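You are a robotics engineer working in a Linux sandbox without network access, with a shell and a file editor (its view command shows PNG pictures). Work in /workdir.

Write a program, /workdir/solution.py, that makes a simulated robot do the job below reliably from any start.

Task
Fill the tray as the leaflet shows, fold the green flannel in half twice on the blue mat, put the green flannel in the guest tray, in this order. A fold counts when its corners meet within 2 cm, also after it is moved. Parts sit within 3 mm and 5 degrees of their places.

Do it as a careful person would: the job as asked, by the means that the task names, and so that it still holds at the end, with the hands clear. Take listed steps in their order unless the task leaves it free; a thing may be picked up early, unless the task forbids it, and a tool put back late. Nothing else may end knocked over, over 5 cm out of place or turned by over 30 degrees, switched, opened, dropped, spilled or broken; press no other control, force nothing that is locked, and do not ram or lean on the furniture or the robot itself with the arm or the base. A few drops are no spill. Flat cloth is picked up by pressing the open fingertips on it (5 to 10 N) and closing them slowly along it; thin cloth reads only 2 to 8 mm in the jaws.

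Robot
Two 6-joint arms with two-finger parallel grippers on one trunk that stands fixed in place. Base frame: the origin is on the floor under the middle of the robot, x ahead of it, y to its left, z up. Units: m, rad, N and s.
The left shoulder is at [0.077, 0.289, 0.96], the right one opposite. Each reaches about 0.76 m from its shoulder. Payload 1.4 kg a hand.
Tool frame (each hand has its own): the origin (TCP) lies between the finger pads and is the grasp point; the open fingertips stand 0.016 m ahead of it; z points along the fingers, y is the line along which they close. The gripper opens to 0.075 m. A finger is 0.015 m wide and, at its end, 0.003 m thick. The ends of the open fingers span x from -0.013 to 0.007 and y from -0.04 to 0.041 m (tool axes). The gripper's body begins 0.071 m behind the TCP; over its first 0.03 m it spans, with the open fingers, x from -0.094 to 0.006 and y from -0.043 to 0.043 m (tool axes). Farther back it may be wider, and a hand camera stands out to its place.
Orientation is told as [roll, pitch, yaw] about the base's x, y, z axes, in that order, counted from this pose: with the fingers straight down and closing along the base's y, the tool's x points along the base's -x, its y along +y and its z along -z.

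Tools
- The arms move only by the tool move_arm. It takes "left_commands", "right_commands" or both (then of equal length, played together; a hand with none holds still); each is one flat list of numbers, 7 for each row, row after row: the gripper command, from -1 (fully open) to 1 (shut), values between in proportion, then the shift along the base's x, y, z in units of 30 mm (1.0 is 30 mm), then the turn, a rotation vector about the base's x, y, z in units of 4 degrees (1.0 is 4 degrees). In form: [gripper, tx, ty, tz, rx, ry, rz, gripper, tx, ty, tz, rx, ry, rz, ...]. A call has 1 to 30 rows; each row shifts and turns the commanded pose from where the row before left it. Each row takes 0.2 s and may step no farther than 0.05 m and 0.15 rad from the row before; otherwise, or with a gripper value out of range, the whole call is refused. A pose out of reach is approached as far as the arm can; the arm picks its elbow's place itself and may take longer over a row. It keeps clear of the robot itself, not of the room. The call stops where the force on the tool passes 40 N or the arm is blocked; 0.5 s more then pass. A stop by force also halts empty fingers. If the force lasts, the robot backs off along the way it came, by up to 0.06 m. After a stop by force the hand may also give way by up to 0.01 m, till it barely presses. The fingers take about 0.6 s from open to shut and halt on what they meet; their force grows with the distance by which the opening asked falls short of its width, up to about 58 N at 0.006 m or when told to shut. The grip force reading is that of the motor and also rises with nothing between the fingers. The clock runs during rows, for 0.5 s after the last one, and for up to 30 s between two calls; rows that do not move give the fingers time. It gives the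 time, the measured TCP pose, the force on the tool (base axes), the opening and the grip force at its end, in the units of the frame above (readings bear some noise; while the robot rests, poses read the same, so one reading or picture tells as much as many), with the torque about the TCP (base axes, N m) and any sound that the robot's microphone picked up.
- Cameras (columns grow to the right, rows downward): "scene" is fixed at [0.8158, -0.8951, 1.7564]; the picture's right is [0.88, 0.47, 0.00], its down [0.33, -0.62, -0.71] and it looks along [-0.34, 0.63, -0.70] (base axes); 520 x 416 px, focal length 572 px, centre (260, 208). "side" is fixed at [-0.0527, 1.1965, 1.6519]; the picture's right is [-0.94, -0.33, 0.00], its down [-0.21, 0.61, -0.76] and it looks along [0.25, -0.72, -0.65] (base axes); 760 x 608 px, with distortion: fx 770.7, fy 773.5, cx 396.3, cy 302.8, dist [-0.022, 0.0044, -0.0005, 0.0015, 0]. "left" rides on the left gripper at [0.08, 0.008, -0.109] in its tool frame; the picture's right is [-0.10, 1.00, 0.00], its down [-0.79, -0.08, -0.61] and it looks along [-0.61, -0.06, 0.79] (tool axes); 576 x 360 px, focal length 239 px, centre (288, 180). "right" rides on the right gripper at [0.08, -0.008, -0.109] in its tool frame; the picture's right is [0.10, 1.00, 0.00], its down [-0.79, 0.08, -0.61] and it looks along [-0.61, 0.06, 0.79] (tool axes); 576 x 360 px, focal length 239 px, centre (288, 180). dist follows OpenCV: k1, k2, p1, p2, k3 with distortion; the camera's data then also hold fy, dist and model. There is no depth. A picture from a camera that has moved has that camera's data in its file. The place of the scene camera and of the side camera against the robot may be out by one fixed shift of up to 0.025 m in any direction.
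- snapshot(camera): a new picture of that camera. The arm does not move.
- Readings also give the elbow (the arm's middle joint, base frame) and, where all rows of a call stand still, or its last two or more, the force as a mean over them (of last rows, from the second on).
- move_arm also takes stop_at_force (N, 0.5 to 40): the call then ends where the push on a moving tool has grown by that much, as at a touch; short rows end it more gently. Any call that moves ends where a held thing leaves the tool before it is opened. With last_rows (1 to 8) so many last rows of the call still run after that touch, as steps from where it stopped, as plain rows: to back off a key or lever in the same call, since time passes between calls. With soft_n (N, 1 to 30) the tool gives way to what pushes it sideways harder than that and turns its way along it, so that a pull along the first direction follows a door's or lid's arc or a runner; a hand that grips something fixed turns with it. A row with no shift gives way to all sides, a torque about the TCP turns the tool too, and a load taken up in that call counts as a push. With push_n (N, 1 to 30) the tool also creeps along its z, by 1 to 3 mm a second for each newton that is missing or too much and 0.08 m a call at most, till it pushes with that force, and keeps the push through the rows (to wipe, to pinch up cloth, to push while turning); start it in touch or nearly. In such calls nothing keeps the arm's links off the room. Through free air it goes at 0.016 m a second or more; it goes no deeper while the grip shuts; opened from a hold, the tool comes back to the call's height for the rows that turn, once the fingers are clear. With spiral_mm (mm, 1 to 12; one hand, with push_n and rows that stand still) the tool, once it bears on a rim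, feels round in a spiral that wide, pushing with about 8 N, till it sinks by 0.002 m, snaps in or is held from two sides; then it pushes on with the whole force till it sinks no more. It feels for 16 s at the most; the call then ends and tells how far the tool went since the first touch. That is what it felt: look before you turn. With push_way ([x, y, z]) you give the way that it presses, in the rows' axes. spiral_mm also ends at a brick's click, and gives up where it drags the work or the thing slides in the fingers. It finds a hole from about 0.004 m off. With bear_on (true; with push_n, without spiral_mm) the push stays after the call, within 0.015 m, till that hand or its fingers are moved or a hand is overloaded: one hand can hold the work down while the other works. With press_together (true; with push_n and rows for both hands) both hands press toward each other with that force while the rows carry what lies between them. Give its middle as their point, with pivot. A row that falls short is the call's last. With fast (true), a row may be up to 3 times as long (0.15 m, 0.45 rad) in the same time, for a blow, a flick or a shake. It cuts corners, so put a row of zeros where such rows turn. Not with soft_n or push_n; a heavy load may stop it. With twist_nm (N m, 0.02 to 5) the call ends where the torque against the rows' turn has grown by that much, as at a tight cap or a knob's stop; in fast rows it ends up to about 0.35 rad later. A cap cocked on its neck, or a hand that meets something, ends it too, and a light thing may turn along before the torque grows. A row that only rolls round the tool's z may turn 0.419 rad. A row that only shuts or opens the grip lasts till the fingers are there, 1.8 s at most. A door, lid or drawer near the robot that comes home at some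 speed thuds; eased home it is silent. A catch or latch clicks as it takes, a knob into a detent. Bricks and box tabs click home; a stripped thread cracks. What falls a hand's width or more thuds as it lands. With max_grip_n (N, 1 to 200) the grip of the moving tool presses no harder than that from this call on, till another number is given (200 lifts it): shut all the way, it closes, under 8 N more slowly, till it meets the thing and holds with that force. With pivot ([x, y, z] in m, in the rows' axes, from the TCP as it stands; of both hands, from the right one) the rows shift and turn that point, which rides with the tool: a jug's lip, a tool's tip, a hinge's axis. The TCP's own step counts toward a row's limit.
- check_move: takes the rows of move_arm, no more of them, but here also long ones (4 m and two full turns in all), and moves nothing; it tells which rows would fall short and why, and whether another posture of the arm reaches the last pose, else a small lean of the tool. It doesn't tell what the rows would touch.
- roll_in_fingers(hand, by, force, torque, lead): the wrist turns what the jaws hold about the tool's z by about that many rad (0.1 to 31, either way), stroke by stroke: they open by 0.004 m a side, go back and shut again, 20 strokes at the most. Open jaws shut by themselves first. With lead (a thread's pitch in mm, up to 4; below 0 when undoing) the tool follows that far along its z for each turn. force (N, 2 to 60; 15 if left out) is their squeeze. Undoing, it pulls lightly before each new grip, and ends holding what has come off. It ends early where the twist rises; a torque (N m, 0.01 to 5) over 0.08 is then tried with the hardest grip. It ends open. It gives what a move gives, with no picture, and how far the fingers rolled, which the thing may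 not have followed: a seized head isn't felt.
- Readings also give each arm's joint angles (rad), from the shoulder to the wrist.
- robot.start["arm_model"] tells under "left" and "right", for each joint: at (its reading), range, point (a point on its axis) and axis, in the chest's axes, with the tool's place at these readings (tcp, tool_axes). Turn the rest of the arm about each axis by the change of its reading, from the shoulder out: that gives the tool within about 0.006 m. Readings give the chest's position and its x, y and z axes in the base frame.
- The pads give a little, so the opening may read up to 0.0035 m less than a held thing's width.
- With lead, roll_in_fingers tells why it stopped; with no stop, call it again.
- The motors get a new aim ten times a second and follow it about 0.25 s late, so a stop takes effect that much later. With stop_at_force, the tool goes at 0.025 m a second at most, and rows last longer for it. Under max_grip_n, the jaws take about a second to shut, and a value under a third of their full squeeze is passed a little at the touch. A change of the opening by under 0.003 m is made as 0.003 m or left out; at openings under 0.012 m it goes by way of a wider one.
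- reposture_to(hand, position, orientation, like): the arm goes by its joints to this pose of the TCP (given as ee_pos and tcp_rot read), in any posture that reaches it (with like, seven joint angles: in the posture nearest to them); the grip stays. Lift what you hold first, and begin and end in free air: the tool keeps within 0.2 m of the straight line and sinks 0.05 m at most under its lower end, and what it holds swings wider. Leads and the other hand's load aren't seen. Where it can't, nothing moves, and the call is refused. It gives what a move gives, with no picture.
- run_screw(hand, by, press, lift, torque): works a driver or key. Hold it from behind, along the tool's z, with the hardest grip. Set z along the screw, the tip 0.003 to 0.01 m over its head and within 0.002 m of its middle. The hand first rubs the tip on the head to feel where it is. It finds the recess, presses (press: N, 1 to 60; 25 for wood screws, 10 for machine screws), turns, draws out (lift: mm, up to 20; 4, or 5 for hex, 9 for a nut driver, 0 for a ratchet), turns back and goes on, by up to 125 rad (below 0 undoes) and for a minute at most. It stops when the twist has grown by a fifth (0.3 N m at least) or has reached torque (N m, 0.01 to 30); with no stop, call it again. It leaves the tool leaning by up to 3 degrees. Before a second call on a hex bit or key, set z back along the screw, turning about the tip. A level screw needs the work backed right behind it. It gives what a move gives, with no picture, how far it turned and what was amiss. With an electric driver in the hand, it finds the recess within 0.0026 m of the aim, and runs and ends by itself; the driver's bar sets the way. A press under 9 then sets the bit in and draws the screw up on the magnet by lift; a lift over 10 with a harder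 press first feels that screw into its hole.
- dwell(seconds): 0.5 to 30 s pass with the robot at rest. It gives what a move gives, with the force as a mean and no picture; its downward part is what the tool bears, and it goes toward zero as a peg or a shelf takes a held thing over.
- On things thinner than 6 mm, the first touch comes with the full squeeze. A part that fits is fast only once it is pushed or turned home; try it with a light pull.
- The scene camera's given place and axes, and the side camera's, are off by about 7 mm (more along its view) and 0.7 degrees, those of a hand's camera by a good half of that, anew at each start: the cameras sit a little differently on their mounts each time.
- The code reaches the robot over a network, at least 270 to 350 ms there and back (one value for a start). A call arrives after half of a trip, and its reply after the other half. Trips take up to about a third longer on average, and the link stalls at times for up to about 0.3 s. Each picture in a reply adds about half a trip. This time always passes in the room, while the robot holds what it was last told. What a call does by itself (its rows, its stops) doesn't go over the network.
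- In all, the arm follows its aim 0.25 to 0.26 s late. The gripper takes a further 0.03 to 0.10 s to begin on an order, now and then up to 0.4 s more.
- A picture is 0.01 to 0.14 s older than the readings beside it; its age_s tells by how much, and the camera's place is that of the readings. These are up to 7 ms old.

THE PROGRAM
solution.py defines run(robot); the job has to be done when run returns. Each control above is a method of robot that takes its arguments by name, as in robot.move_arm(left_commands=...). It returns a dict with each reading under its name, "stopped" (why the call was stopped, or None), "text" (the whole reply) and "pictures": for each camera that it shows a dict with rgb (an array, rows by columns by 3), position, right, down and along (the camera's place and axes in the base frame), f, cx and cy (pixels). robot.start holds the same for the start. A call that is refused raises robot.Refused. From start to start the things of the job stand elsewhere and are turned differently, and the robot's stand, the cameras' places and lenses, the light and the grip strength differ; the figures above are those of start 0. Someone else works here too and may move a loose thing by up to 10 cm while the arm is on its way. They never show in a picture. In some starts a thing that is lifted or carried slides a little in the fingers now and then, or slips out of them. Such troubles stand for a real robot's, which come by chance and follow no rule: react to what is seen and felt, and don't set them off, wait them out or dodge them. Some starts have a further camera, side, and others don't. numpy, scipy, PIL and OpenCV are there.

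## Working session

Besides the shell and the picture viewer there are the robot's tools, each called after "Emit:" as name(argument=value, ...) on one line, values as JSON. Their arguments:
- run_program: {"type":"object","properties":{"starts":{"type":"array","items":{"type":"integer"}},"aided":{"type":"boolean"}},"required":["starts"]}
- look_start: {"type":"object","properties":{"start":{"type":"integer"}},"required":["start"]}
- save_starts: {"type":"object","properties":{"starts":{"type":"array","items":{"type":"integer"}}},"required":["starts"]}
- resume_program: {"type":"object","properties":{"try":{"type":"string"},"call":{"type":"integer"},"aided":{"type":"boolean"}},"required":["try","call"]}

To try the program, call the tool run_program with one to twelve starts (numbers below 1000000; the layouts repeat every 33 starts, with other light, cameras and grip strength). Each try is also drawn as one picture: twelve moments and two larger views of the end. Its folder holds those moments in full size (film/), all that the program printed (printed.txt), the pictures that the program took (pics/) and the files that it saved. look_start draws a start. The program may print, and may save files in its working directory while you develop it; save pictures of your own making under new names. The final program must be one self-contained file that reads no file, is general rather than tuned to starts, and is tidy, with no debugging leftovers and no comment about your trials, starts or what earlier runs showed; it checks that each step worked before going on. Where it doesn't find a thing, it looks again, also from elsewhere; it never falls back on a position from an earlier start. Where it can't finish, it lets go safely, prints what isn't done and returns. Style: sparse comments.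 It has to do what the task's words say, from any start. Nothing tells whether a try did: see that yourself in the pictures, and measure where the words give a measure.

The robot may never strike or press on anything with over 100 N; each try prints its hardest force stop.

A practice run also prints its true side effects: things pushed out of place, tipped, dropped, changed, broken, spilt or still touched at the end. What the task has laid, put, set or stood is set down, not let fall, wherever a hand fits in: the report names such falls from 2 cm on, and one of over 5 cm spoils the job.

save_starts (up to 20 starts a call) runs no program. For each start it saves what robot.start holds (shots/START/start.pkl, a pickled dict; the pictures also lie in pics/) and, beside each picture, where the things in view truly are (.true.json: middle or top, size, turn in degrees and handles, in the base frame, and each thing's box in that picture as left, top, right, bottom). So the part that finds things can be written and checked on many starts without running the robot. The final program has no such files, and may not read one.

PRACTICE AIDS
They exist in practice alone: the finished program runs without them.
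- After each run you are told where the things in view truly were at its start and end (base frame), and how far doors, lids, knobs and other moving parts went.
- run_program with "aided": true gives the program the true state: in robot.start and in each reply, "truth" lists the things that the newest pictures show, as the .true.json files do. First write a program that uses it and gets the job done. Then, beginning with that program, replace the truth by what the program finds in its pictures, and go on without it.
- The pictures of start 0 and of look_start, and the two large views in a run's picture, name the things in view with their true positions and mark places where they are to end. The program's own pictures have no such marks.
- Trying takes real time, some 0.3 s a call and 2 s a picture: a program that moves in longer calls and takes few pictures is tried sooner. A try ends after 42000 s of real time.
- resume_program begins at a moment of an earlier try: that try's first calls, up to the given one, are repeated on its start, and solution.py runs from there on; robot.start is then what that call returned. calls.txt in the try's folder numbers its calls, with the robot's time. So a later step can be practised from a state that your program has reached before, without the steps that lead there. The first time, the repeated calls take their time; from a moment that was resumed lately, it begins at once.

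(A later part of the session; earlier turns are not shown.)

```bash
cd /workdir; cat mk.sh; wc -l src/*.py tools/*.py; cat src/kin.py src/cam.py
```

```text
#!/bin/bash
# usage: mk.sh part part ... (after the core)
cd /workdir; f=""; for n in kin cam world rig "$@"; do f="$f src/$n.py"; done; cat $f > solution.py; python3 -m py_compile solution.py && wc -l solution.py
   134 src/cam.py
   159 src/cloth.py
    64 src/dev.py
   211 src/kin.py
   113 src/outline.py
   355 src/rig.py
    27 src/setup.py
   266 src/world.py
    16 src/x1.py
    40 src/x2.py
   180 src/x3.py
    18 src/x3b.py
    42 src/x4.py
    25 src/x5.py
    21 src/x6.py
    24 src/x7.py
    45 src/x_base.py
    62 src/y0.py
    43 src/y1.py
    23 src/y2.py
    34 src/y3.py
    22 src/z0.py
    42 src/z1.py
    20 src/z2.py
     5 tools/c1.py
    12 tools/c2.py
     5 tools/c3.py
    11 tools/c4.py
     3 tools/c5.py
    18 tools/crop.py
    11 tools/env.py
    57 tools/fake.py
    20 tools/g1.py
    16 tools/g2.py
    29 tools/g3.py
    22 tools/k1.py
    12 tools/k2.py
    16 tools/kin0.py
    19 tools/r1.py
    25 tools/r10.py
    24 tools/r11.py
    11 tools/r2.py
    16 tools/r3.py
     7 tools/r4.py
    21 tools/r5.py
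    13 tools/r6.py
    10 tools/r7.py
    37 tools/r8.py
    11 tools/r9.py
    24 tools/sheet.py
     9 tools/short.py
    20 tools/t1.py
    34 tools/t10.py
    12 tools/t11.py
    12 tools/t12.py
     8 tools/t13.py
     7 tools/t2.py
   101 tools/t3.py
    20 tools/t4.py
    33 tools/t5.py
    32 tools/t6.py
    14 tools/t7.py
    13 tools/t8.py
    55 tools/t9.py
    34 tools/vw.py
  2845 total
"""Fill the guest tray, then flatten the flannel, fold it twice and lay it in the tray."""
import copy
import functools
import itertools

import cv2
import numpy as np
from scipy import ndimage
from scipy.spatial.transform import Rotation as Rot

TABLE = 0.74
UP = np.array([0.0, 0.0, 1.0])


class Trouble(Exception):
    pass


# ---------------------------------------------------------------- geometry

def rx(a):
    c, s = np.cos(a), np.sin(a)
    return np.array([[1, 0, 0], [0, c, -s], [0, s, c]])


def ry(a):
    c, s = np.cos(a), np.sin(a)
    return np.array([[c, 0, s], [0, 1, 0], [-s, 0, c]])


def rz(a):
    c, s = np.cos(a), np.sin(a)
    return np.array([[c, -s, 0], [s, c, 0], [0, 0, 1]])


def turn(vec):
    return cv2.Rodrigues(np.array(vec, float))[0]


def turn_vec(R):
    return Rot.from_matrix(R).as_rotvec()


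def wrap(a, period=2 * np.pi):
    return (a + period / 2) % period - period / 2


def norm(v):
    return np.linalg.norm(v, axis=-1)


def unit(v):
    return v / (norm(v)[..., None] + 1e-12)


def bearing(v):
    return np.arctan2(v[1], v[0])


def at(xy, z):
    return np.array([xy[0], xy[1], z])


def compose(a, b):
    return a[0] + a[1] @ b[0], a[1] @ b[1]


def invert(a):
    return -a[1].T @ a[0], a[1].T


def carry(pose, points):
    return np.asarray(points) @ pose[1].T + pose[0]


def nudged(pose, twist):
    return pose[0] + twist[:3], turn(twist[3:6]) @ pose[1]


def shifted(pose, shift):
    return pose[0] + shift, pose[1]


def gap(a, b):
    return np.r_[a[0] - b[0], turn_vec(a[1] @ b[1].T)]


def between(a, b, share):
    return nudged(a, gap(b, a) * share)


def flat_pose(xy_yaw, z=TABLE):
    return at(xy_yaw, z), rz(xy_yaw[2])


# ---------------------------------------------------------------- arms

DOWN = np.diag([-1.0, 1.0, -1.0])
SIDE = {'left': 1.0, 'right': -1.0}
Q_LOW = np.array([-2.583, -1.536, 0.035, -1.536, 0.035, -2.059])
Q_HIGH = np.array([3.019, 2.059, 3.054, 1.536, 3.107, 2.059])
UPPER, FORE, FORE_BEND, WRIST = 0.264, np.hypot(0.245, 0.06), np.arctan2(0.06, 0.245), 0.074
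TCP_FROM_WRIST = np.array([0.044, 0.0, 0.1663])
LINK_MASS = np.array([1.5, 1.0, 0.47, 0.4, 0.6])
JOINT_STIFFNESS = np.array([130.0, 78.0, 135.0, 24.0, 50.0, 20.0])
JAW = 0.075
TIP = 0.016


def tool_rot(heading, lean, spin=0.0):
    """Fingers down, leaning forward along the heading, then spun about their own line."""
    return rz(heading) @ ry(-lean) @ rz(spin) @ DOWN


def tip_of(pose):
    return pose[0] + TIP * pose[1][:, 2]


def tip_pose(tip, R):
    return np.asarray(tip, float) - TIP * R[:, 2], R


def arm_base(hand):
    return np.array([0.06, 0.3 * SIDE[hand], 0.96])


def chain(hand, q):
    s = -SIDE[hand]
    R1 = rz(s * q[0])
    shoulder = arm_base(hand) + 0.02 * R1[:, 0]
    elbow = shoulder + UPPER * (R1 @ ry(q[1]))[:, 2]
    wrist = elbow + FORE * (R1 @ ry(q[1] + q[2] - FORE_BEND))[:, 2]
    R4 = R1 @ ry(q[1] + q[2] + q[3] - np.pi)
    centre = wrist - WRIST * R4[:, 2]
    R5 = R4 @ rx(-s * (q[4] - np.pi / 2))
    R = R5 @ rz(-s * q[5]) @ DOWN
    points = np.array([arm_base(hand), shoulder, elbow, wrist, centre, centre])
    axes = np.array([s * UP, R1[:, 1], R1[:, 1], R1[:, 1], -s * R4[:, 0], -s * R5[:, 2]])
    return (centre + R @ TCP_FROM_WRIST, R), points, axes


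def fk(hand, q):
    return chain(hand, q)[0]


def ik(hand, pose):
    p, R = pose
    s = -SIDE[hand]
    c = p - R @ TCP_FROM_WRIST - arm_base(hand)
    yaw = bearing(c)
    M = rz(-yaw) @ R @ DOWN
    side = -np.arcsin(min(1.0, max(-1.0, M[1, 2])))
    pitch = np.arctan2(M[0, 2], M[2, 2])
    spin = np.arctan2(M[1, 0], M[1, 1])
    r = np.hypot(c[0], c[1]) - 0.02 + WRIST * np.sin(pitch)
    z = c[2] + WRIST * np.cos(pitch)
    bend = (r * r + z * z - UPPER ** 2 - FORE ** 2) / (2 * UPPER * FORE)
    if abs(bend) > 1:
        return None
    bend = np.arccos(bend)
    lift = np.arctan2(r, z) - np.arctan2(FORE * np.sin(bend), UPPER + FORE * np.cos(bend))
    elbow = bend + FORE_BEND
    return np.array([s * yaw, lift, elbow, wrap(pitch + np.pi - lift - elbow), np.pi / 2 - s * side, -s * spin])


def slack(q):
    """How far the joints are from their ends and from the stretched elbow."""
    if q is None:
        return -1.0
    return min((q - Q_LOW).min(), (Q_HIGH - q).min(), (q[2] - FORE_BEND - 0.2) / 2)


def gravity_torques(tool, points, axes):
    R = tool[1]
    centres = np.vstack([(points[1:4] + points[2:5]) / 2, points[4] + 0.02 * R[:, 2], points[4] + R @ [0.01, 0, 0.08]])
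    arms = centres[None] - points[:, None]
    torques = 9.8 * LINK_MASS * (arms[..., 0] * axes[:, None, 1] - arms[..., 1] * axes[:, None, 0])
    return np.triu(torques, -1).sum(1)


# An arm's errors: joint zeros, sag per N m, play, then the twists of its foot and of its tool.
FLAW_MEAN = np.radians(np.r_[np.zeros(6), 0, 0.04, 0.04, 0.38, 1.2, 0, -0.17, 0, 0, 0, -0.06, 0, np.zeros(4), -0.8, np.zeros(7)])
FLAW_SPREAD = np.r_[np.radians([0.4, 0.5, 0.5, 2.5, 2.5, 2.5, 0.01, 0.04, 0.06, 0.15, 0.5, 0.01, 0.06, 0.04, 0.05, 0.05, 0.05, 0.06]),
                    0.012, 0.008, 0.004, np.radians([0.4, 0.4, 0.3]), np.full(3, 0.0012), np.radians([0.3, 0.3, 0.3])]


def flawed(hand, flaws, read, q, sense):
    """The tool's true pose for a read one, and its derivative by the flaws."""
    tool, points, axes = chain(hand, q)
    load = gravity_torques(tool, points, axes)
    slips = flaws[:6] + flaws[6:12] * load + flaws[12:18] * sense
    p, R = compose(read, (flaws[24:27], turn(flaws[27:30])))
    for point, axis, slip in zip(points[::-1], axes[::-1], slips[::-1]):
        T = turn(axis * slip)
        p, R = point + T @ (p - point), T @ R
    T = turn(flaws[21:24])
    p, R = points[0] + T @ (p - points[0]) + flaws[18:21], T @ R
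    joints = np.hstack([np.cross(axes, tool[0] - points), axes]).T
    foot = np.eye(6)
    foot[:3, 3:] = np.cross(np.eye(3), p - points[0]).T
    return (p, R), np.hstack([joints, joints * load, joints * sense, foot, np.kron(np.eye(2), R)])


# A finger's slices in the tool's frame: z, x of its far edge, thickness.
FINGER = np.array([[0.016, -0.007, 0.0035], [-0.011, -0.030, 0.008], [-0.025, -0.044, 0.014],
                   [-0.040, -0.066, 0.020], [-0.048, -0.095, 0.023], [-0.071, -0.095, 0.025]])
FINGER_NEAR = 0.006


def finger_corners(opening, side):
    return np.array([[[x, side * (opening / 2 + y), z] for x in (far, FINGER_NEAR) for y in (0, thick)] for z, far, thick in FINGER])


# ---------------------------------------------------------------- pictures

def sample(image, uv):
    flat = np.clip(uv, -9e3, 9e3).astype(np.float32).reshape(-1, 2)
    grid = np.resize(flat, (len(flat) // 1024 + 1, 1024, 2))
    out = cv2.remap(image, grid, None, cv2.INTER_LINEAR, borderMode=cv2.BORDER_REPLICATE)
    return out.reshape(-1, *image.shape[2:])[:len(flat)].reshape(uv.shape[:-1] + image.shape[2:])


def slopes(image, blur):
    soft = cv2.GaussianBlur(image, (0, 0), blur)
    return np.dstack([cv2.Sobel(soft, -1, 1, 0), cv2.Sobel(soft, -1, 0, 1)]) / 8


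def across(image, uv, normals, reach):
    """Profiles of an image across edge points, in quarter pixels, and their offsets."""
    offsets = np.arange(-reach - 1.5, reach + 1.51, 0.25)
    along = normals[:, ::-1] * [1, -1]
    line = uv[:, None] + offsets[:, None] * normals[:, None]
    return sum(sample(image, line + k * along[:, None]) for k in (-1, 0, 1)) / 3, offsets


def rises(profiles):
    return 4 * ndimage.gaussian_filter1d(profiles, 2.5, axis=1, order=1)


def peaks(strength, offsets):
    """Where along each profile the strength peaks, and how high; 0 if it does so at an end."""
    strength, offsets = strength[:, 5:-5], offsets[5:-5]
    best = strength.argmax(1)
    i = np.clip(best, 1, len(offsets) - 2)
    a, b, c = (strength[np.arange(len(i)), i + k] for k in (-1, 0, 1))
    return offsets[i] + 0.125 * np.clip((a - c) / np.minimum(a - 2 * b + c, -1e-9), -1, 1), b * (best == i)


class View:
    def __init__(self, picture):
        self.rgb = np.ascontiguousarray(picture['rgb'], np.uint8)
        self.focal = np.array([picture['f'], picture.get('fy', picture['f'])], float)
        self.centre = np.array([picture['cx'], picture['cy']], float) - 0.5
        if np.any(picture.get('dist', 0)):
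            K = np.vstack([np.c_[np.diag(self.focal), self.centre], UP])
            self.rgb = cv2.undistort(self.rgb, K, np.array(picture['dist'], float))
        axes = np.array([picture['right'], picture['down'], picture['along']]).T
        self.given = self.pose = np.array(picture['position'], float), Rot.from_matrix(axes).as_matrix()
        self.colour = self.rgb.astype(np.float32) + 4
        self.light = self.colour[..., 0] + self.colour[..., 1]
        self.blue = (self.colour[..., 2] - self.colour[..., 0]) / (1.5 * np.percentile(self.colour[::4, ::4], 75))
        self.free = np.ones(self.rgb.shape[:2], np.uint8)

    def lens(self):
        """A copy without the pixels."""
        bare = copy.copy(self)
        bare.rgb = bare.colour = bare.light = bare.blue = bare.free = bare.hues = None
        return bare

    def local(self, points, pose=None):
        p, R = pose or self.pose
        return (np.asarray(points) - p) @ R

    def project(self, points, pose=None):
        c = self.local(points, pose)
        return c[..., :2] / np.maximum(c[..., 2:], 1e-3) * self.focal + self.centre

    def rays(self, uv):
        xy = (np.asarray(uv, float) - self.centre) / self.focal
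        return np.concatenate([xy, np.ones_like(xy[..., :1])], -1) @ self.pose[1].T

    def on_plane(self, uv, z):
        d = self.rays(uv)
        return self.pose[0] + d * ((z - self.pose[0][2]) / np.minimum(d[..., 2:], -1e-6))

    def sees(self, uv, border=3):
        h, w = self.free.shape
        u, v = np.moveaxis(np.round(np.clip(uv, -9e3, 9e3)).astype(int), -1, 0)
        inside = (u >= border) & (u < w - border) & (v >= border) & (v < h - border)
        return inside & (self.free[np.clip(v, 0, h - 1), np.clip(u, 0, w - 1)] > 0)

    def normals(self, points, tangents, pose=None):
        t = unit(self.project(points + 1e-4 * tangents, pose) - self.project(points, pose))
        return t[:, ::-1] * [-1, 1]

    def pull(self, points, normals, pose=None):
        """How far points move along their picture normals per metre that they move in the room."""
        c = self.local(points, pose)
        n = normals * self.focal / c[:, 2:]
        return np.c_[n, -(n * c[:, :2]).sum(1) / c[:, 2]] @ (pose or self.pose)[1].T

    def hull(self, points, pose=None, grow=0):
        mask = np.zeros_like(self.free)
        corners = cv2.convexHull(np.round(np.clip(self.project(points, pose), -3e3, 3e3) * 8).astype(np.int32))
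        cv2.fillConvexPoly(mask, corners, 1, shift=3)
        if grow:
            cv2.polylines(mask, [corners], True, 1, 2 * grow, shift=3)
        return mask > 0

    def mask_gripper(self, mount, opening):
        for side in (-1, 1):
            slices = finger_corners(opening, side)
            for pair in zip(slices, slices[1:]):
                self.free[self.hull(np.vstack(pair), mount, 2)] = 0
        body = list(itertools.product((-0.095, 0.008), (-0.046, 0.046), (-0.058, -0.1)))
        self.free[self.hull(body, mount, 2)] = 0


# Edges of the open fingers as their camera sees them, in mm in the tool's frame.
FINGER_EDGES = np.array([
    [5.1, -39.8, 15.8, 5.1, -44.5, -10.8], [5.3, -44.2, -10.9, 5.6, -59.4, -47.8], [-6.5, -37.2, 15.4, 2.3, -37.5, 16.2],
    [-44.7, -38.8, -27.8, -4.9, -36.7, 16.7], [5.5, 38.6, 15.9, -3.7, 38.1, 14.7], [-5.2, 37.6, 15.8, -52.6, 40.5, -37.2],
    [5.1, 45.7, -11.1, 5.0, 41.0, 15.7], [5.5, 62.8, -53.2, 5.3, 45.4, -11.2], [5.2, -38.4, 15.1, 7.1, -40.3, 14.1],
    [5.8, 41.1, 15.3, 4.3, 38.4, 15.7], [11.9, -56.3, -55.6, 3.6, -61.8, -67.6], [7.7, 61.3, -60.0, 7.5, 61.1, -53.9]]) / 1000


def fit_mount(views, mount):
    """The camera's true pose in the tool's frame, from the outline of the open fingers."""
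    view, image = views[0], np.mean([v.light for v in views], 0)
    spans = [(e[:3], e[3:], np.linspace(0.15, 0.85, max(3, int(norm(e[3:] - e[:3]) / 0.003)))) for e in FINGER_EDGES]
    points = np.vstack([a + shares[:, None] * (b - a) for a, b, shares in spans])
    normals = view.normals(points, np.vstack([np.tile(unit(b - a), (len(shares), 1)) for a, b, shares in spans]), mount)
    shifts = np.array(list(itertools.product(np.arange(-0.011, 0.0111, 0.001), repeat=3)))
    slope = sample(slopes(np.sqrt(image), 2), view.project(points[::2] - shifts[:, None], mount))
    twist = np.r_[shifts[np.clip((slope * normals[::2]).sum(-1), -0.15, 0.35).sum(1).argmax()], 0, 0, 0]
    prior = np.diag(0.2 / np.repeat([0.004, 0.004], 3) ** 2)
    for reach in (4, 4, 3, 3, 2, 2, 2):
        pose = nudged(mount, twist)
        profiles, offsets = across(image, view.project(points, pose), normals, reach)
        miss, strength = peaks(rises(profiles), offsets)
        weight = (strength > 10) / (1 + (miss / (0.2 * reach)) ** 2)
        pull = view.pull(points, normals, pose)
        J = -np.c_[pull, np.cross(points - pose[0], pull)]
        twist = twist + np.linalg.solve(J.T * weight @ J + prior, J.T @ (weight * miss) - prior @ twist)
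    return nudged(mount, twist)
```

```bash
cd /workdir; cat src/world.py
```

```text
# ---------------------------------------------------------------- tray and mat

TRAY_HALF, TRAY_HIGH = np.array([0.165, 0.108]), 0.028
BAY, BAY_HALF, BAY_FLOOR = np.array([-0.057, 0.0]), 0.1, 0.008
HOLES = [((0.139, 0.078), 0.016), ((0.139, 0.026), 0.016), ((0.139, -0.026), 0.016), ((0.139, -0.078), 0.013)]
POT_SEAT, DISH_SEAT = (0.081, -0.056), (0.081, 0.048)
POT_FLOOR, DISH_FLOOR, HOLE_FLOOR = 0.015, 0.021, 0.008
MAT_HALF = np.array([0.21, 0.28])
MAT_HUES = np.array([0.158, -0.174])
RIM, FOOT, HOLE, HEM = range(4)


def circle(centre, radius, count):
    a = np.arange(count) * 2 * np.pi / count
    normals = np.c_[np.cos(a), np.sin(a)]
    return np.array(centre) + radius * normals, normals


def oblong(centre, half, step, cut=0.004):
    points, normals = [], []
    for n in np.array([(1.0, 0.0), (-1.0, 0.0), (0.0, 1.0), (0.0, -1.0)]):
        along = np.abs(n[::-1])
        length = along @ half - cut
        for t in np.linspace(-length, length, int(2 * length / step)):
            points.append(centre + n * half + t * along)
            normals.append(n)
    return np.array(points), np.array(normals)


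def table_edges():
    """Rows of: point, the way its wall faces, kind, and the hole or seat that it belongs to."""
    rows = []

    def add(outline, facing, z, kind, seat=-1):
        points, normals = outline
        rows.append(np.c_[points, np.full(len(points), z), facing * normals, np.tile([0, kind, seat], (len(points), 1))])

    for k, (centre, radius) in enumerate(HOLES):
        add(circle(centre, radius - 0.00015, 24), -1, TRAY_HIGH, HOLE, k)
    for seat, outline, facing, floor in ((4, circle(POT_SEAT, 0.0249, 36), -1, POT_FLOOR),
                                         (5, oblong(DISH_SEAT, np.array([0.028, 0.04]), 0.004), -1, DISH_FLOOR),
                                         (-1, oblong(BAY, np.full(2, BAY_HALF), 0.006, 0.008), -1, BAY_FLOOR),
                                         (-1, oblong((0, 0), TRAY_HALF, 0.007), 1, 0.0)):
        add(outline, facing, TRAY_HIGH, RIM, seat)
        add(outline, facing, floor, FOOT, seat)
    add(oblong((0, 0), MAT_HALF + 0.0001, 0.011), 1, 0.0003, HEM)
    return np.vstack(rows)


EDGES = table_edges()
EDGE_KIND, EDGE_SEAT = EDGES[:, 6].astype(int), EDGES[:, 7].astype(int)
ON_MAT = EDGE_KIND == HEM


def placed_edges(tray, mat, chosen=slice(None)):
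    rows, on_mat = EDGES[chosen], ON_MAT[chosen, None]
    points = np.where(on_mat, carry(flat_pose(mat), rows[:, :3]), carry(flat_pose(tray), rows[:, :3]))
    return points, np.where(on_mat, rows[:, 3:6] @ rz(mat[2]).T, rows[:, 3:6] @ rz(tray[2]).T)


def scan_table(view, on_mat, centre, span):
    """Search a picture for the mat or the tray; gives x, y, yaw and how well it matched."""
    step, pad = 0.003, 130
    count = (np.array(span) / step).astype(int)
    xs, ys = (c + step * np.arange(-n - pad, n + pad + 1) for c, n in zip(centre, count))
    z = TABLE + (0 if on_mat else TRAY_HIGH)
    uv = view.project(np.stack(np.broadcast_arrays(xs[:, None], ys[None], z), -1))
    plan = sample(view.blue if on_mat else np.log(view.light), uv)
    slope = slopes(plan, 1.6 if on_mat else 1.0)[..., ::-1] * view.sees(uv, 6)[..., None]
    slope /= np.maximum(norm(slope), 0.035 if on_mat else 0.08)[..., None]
    rows = EDGES[ON_MAT if on_mat else (EDGE_KIND == RIM) | (EDGE_KIND == HOLE)][::2]
    best = (-np.inf, None)
    for yaw in np.radians(np.arange(-20, 20.1, 2.5)):
        points, facing = rows[:, :3] @ rz(yaw).T, rows[:, 3:6] @ rz(yaw).T
        shown = (facing @ unit(view.pose[0] - at(centre, z)) > 0.15) | (rows[:, 6] >= HOLE)
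        score = 0
        for (i, j), n in zip(np.round(points[shown, :2] / step).astype(int) + pad, facing[shown, :2].astype(np.float32)):
            window = slope[i:i + 2 * count[0] + 1, j:j + 2 * count[1] + 1]
            score = score - window[..., 0] * n[0] - window[..., 1] * n[1]
        i, j = np.unravel_index(score.argmax(), score.shape)
        best = max(best, (score[i, j] / shown.sum(), (xs[i + pad], ys[j + pad], yaw)))
    return np.array(best[1]), best[0]


def is_wood(rgb):
    r, g, b = np.moveaxis(rgb, -1, 0)
    return (r > 1.25 * b) & (g > 0.52 * r) & (g < 0.97 * r) & (g > 1.08 * b)


def expected_edges(view, pose, tray, mat, hidden):
    points, facing = placed_edges(tray, mat)
    uv = view.project(points, pose)
    shown = ((facing * unit(pose[0] - points)).sum(1) > 0.15) | (EDGE_KIND >= HOLE)
    chosen = np.flatnonzero(shown & view.sees(uv, 4) & (view.local(points, pose)[:, 2] > 0.03) & ~hidden)
    normals = view.normals(points[chosen], np.cross(UP, facing[chosen]), pose)
    outward = ((view.project(points + 1e-4 * facing, pose) - uv)[chosen] * normals).sum(1) > 0
    return chosen, uv[chosen], normals * np.where(outward == (EDGE_KIND[chosen] == FOOT), 1, -1)[:, None]


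def find_edges(view, chosen, uv, normals, reach):
    hem = ON_MAT[chosen]
    light, offsets = across(view.light, uv, normals, reach)
    blue = across(view.blue, uv, normals, reach)[0]
    miss, strength = peaks(rises(np.where(hem[:, None], 1.5 * blue, light / light.mean(1, keepdims=True))), offsets)
    uv = uv + normals * miss[:, None]
    good = (strength > 0.08) & is_wood(sample(view.colour, uv + normals * np.where(hem, -2.5, 2.0)[:, None]))
    return chosen[good], uv[good], normals[good]


def edge_misfit(view, pose, tray, mat, found):
    """Misses in pixels, and their derivatives by the camera's twist, the tray's and the mat's place."""
    chosen, uv, normals = found
    points = placed_edges(tray, mat, chosen)[0]
    pull = view.pull(points, normals, pose)
    places = [np.c_[pull[:, :2], np.cross(points - at(place, 0), pull)[:, 2]] * (ON_MAT[chosen, None] == is_mat)
              for place, is_mat in ((tray, False), (mat, True))]
    return ((uv - view.project(points, pose)) * normals).sum(1), np.c_[-pull, -np.cross(points - pose[0], pull), *places]


def edge_weights(miss, scale):
    return 1 / (2.5 * scale) ** 2 / (1 + (miss / scale) ** 2) ** 2


def match_edges(view, pose, tray, mat, spread, hidden):
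    """The likeliest twist of the camera and shifts of tray and mat, and the edges that bear it out."""
    chosen, uv, normals = expected_edges(view, pose, tray, mat, hidden)
    if len(chosen) < 25:
        return None
    info = np.linalg.inv(spread)
    J = edge_misfit(view, pose, tray, mat, (chosen, uv, normals))[1]
    doubt = np.sqrt(np.percentile((J @ spread * J).sum(1), 80))
    guesses, reaches = [np.zeros(12)], (4, 3, 2, 2)
    if doubt > 2:
        reaches = (9, 7, 5, 4, 3, 2, 2)
        guesses += likely_guesses(view, pose, tray, mat, spread, chosen, normals, min(doubt / 3, 5))
    best = None
    for x in guesses:
        for reach in reaches:
            seen = expected_edges(view, nudged(pose, x), tray + x[6:9], mat + x[9:], hidden)
            if len(seen[0]) < 15:
                break
            found = find_edges(view, *seen, reach)
            for scale in (reach / 2, reach / 3, reach / 4):
                miss, J = edge_misfit(view, nudged(pose, x), tray + x[6:9], mat + x[9:], found)
                weight = edge_weights(miss, scale)
                x = x + np.linalg.solve(J.T * weight @ J + info, J.T @ (weight * miss) - info @ x)
        else:
            close = np.abs(miss) < 0.6
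            merit = close.sum() - 0.2 * len(seen[0]) - x @ info @ x
            if best is None or merit > best[0]:
                best = merit, x, tuple(a[np.abs(miss) < 1.2] for a in found), seen[0], found[0][close]
    return best and best[1:]


def likely_guesses(view, pose, tray, mat, spread, chosen, normals, blur):
    keep = EDGE_KIND[chosen] != FOOT
    chosen, normals = chosen[keep][::2], normals[keep][::2]
    points = placed_edges(tray, mat, chosen)[0]
    slope = np.dstack([slopes(np.log(view.light), blur), slopes(1.5 * view.blue, blur)]) * view.free[..., None]
    rng = np.random.default_rng(0)
    xs = rng.multivariate_normal(np.zeros(12), 1.3 * spread, 4000)
    for narrowing in (0.3, 0.15, None):
        moves = np.where(ON_MAT[chosen, None], xs[:, None, 9:11], xs[:, None, 6:8])
        offsets = points + np.pad(moves, ((0, 0), (0, 0), (0, 1))) - (pose[0] + xs[:, None, :3])
        c = offsets @ (Rot.from_rotvec(xs[:, 3:6]).as_matrix() @ pose[1])
        uv = c[..., :2] / np.maximum(c[..., 2:], 1e-3) * view.focal + view.centre
        g = sample(slope, uv)
        g = (np.where(ON_MAT[chosen, None], g[..., 2:], g[..., :2]) * normals).sum(-1)
        order = np.argsort(-(np.clip(g * blur, -0.05, 0.12) * view.sees(uv)).sum(1))
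        if narrowing:
            xs = np.repeat(xs[order[:60]], 40, 0) + narrowing * rng.multivariate_normal(np.zeros(12), spread, 2400)
    picked = []
    for k in order[:400]:
        if len(picked) < 5 and all(norm(uv[k] - uv[j]).mean() > 5 for j in picked):
            picked.append(k)
    return list(xs[picked])


class World:
    """The arms' flaws and the places of mat and tray, fitted to all hand pictures so far."""

    JITTER = np.diag(np.repeat([0.0005, 0.0012], 3) ** 2)
    FLAWS = {'left': slice(0, 30), 'right': slice(30, 60)}

    def __init__(self, tray, mat):
        self.mean = np.r_[FLAW_MEAN, FLAW_MEAN, mat, tray]
        self.x = self.mean.copy()
        places = np.kron(np.ones((2, 2)), np.diag([0.02, 0.02, 0.015]) ** 2) + np.diag([0.005, 0.005, 0.015] * 2) ** 2
        self.prior = np.zeros((66, 66))
        self.prior[:60, :60], self.prior[60:, 60:] = np.diag(np.tile(FLAW_SPREAD, 2) ** -2), np.linalg.inv(places)
        self.spread = np.linalg.inv(self.prior)
        self.sightings = []
        self.filled = set()

    @property
    def mat(self):
        return self.x[60:63]

    @property
    def tray(self):
        return self.x[-3:]

    def flaws(self, hand):
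        return self.x[self.FLAWS[hand]]

    def tray_may_move(self, by, to=None):
        n = len(self.x)
        start = self.tray if to is None else to
        self.mean = np.r_[self.mean, self.mean[-3:] + start - self.tray]
        self.x = np.r_[self.x, start]
        self.prior = np.pad(self.prior, (0, 3))
        self.prior[n - 3:, n - 3:] += np.kron([[1, -1], [-1, 1]], np.diag(np.array([by, by, 4 * by]) ** -2.0))
        self.solve(1)

    def camera(self, view, tray_at):
        """A hand camera's pose as the fit has it, and the derivative of it, tray and mat by the state."""
        tool, by_flaws = flawed(view.hand, self.flaws(view.hand), *view.state)
        pose = compose(tool, view.mount)
        by_flaws[:3] += np.cross(by_flaws[3:].T, pose[0] - tool[0]).T
        D = np.zeros((12, len(self.x)))
        D[:6, self.FLAWS[view.hand]] = by_flaws
        D[6:9, tray_at:tray_at + 3] = D[9:, 60:63] = np.eye(3)
        return pose, D

    def hidden(self):
        return np.isin(EDGE_SEAT, list(self.filled))

    def sight(self, view):
        """Place a hand's view by the edges in it and learn from it; tells the share of the tray's edges that were met."""
        tray_at = len(self.x) - 3
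        view.pose, D = self.camera(view, tray_at)
        spread = D @ self.spread @ D.T + np.pad(self.JITTER, (0, 6))
        match = match_edges(view, view.pose, self.tray, self.mat, spread, self.hidden())
        if match is None:
            return None
        x, found, seen, met = match
        if len(met) > max(25, 0.33 * len(seen)):
            self.sightings.append([view.lens(), found, tray_at, x[:6]])
            self.x = self.x + self.spread @ D.T @ np.linalg.solve(spread, x)
            self.sightings[-1][3] = gap(nudged(view.pose, x), self.camera(view, tray_at)[0])
            self.solve(2)
            view.pose = nudged(self.camera(view, tray_at)[0], self.sightings[-1][3])
        on_tray = (~ON_MAT[seen]).sum()
        return (~ON_MAT[met]).sum() / on_tray if on_tray > 60 else None

    def solve(self, rounds):
        steady = np.linalg.inv(self.JITTER)
        for _ in range(rounds):
            H, g, backs = self.prior.copy(), self.prior @ (self.mean - self.x), []
            for view, found, tray_at, own in self.sightings:
                pose, D = self.camera(view, tray_at)
                miss, J = edge_misfit(view, nudged(pose, own), self.x[tray_at:tray_at + 3], self.mat, found)
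                weight = edge_weights(miss, 0.5)
                A, b = J.T * weight @ J, J.T @ (weight * miss)
                K = np.linalg.inv(A[:6, :6] + steady)
                alone = K @ (b[:6] - steady @ own)
                H += D.T @ (A - A[:, :6] @ K @ A[:6]) @ D
                g += D.T @ (b - A[:, :6] @ alone)
                backs.append((alone, K @ A[:6] @ D))
            self.spread = np.linalg.inv(H)
            step = self.spread @ g
            self.x = self.x + step
            for sighting, (alone, follow) in zip(self.sightings, backs):
                sighting[3] = sighting[3] + alone - follow @ step
```

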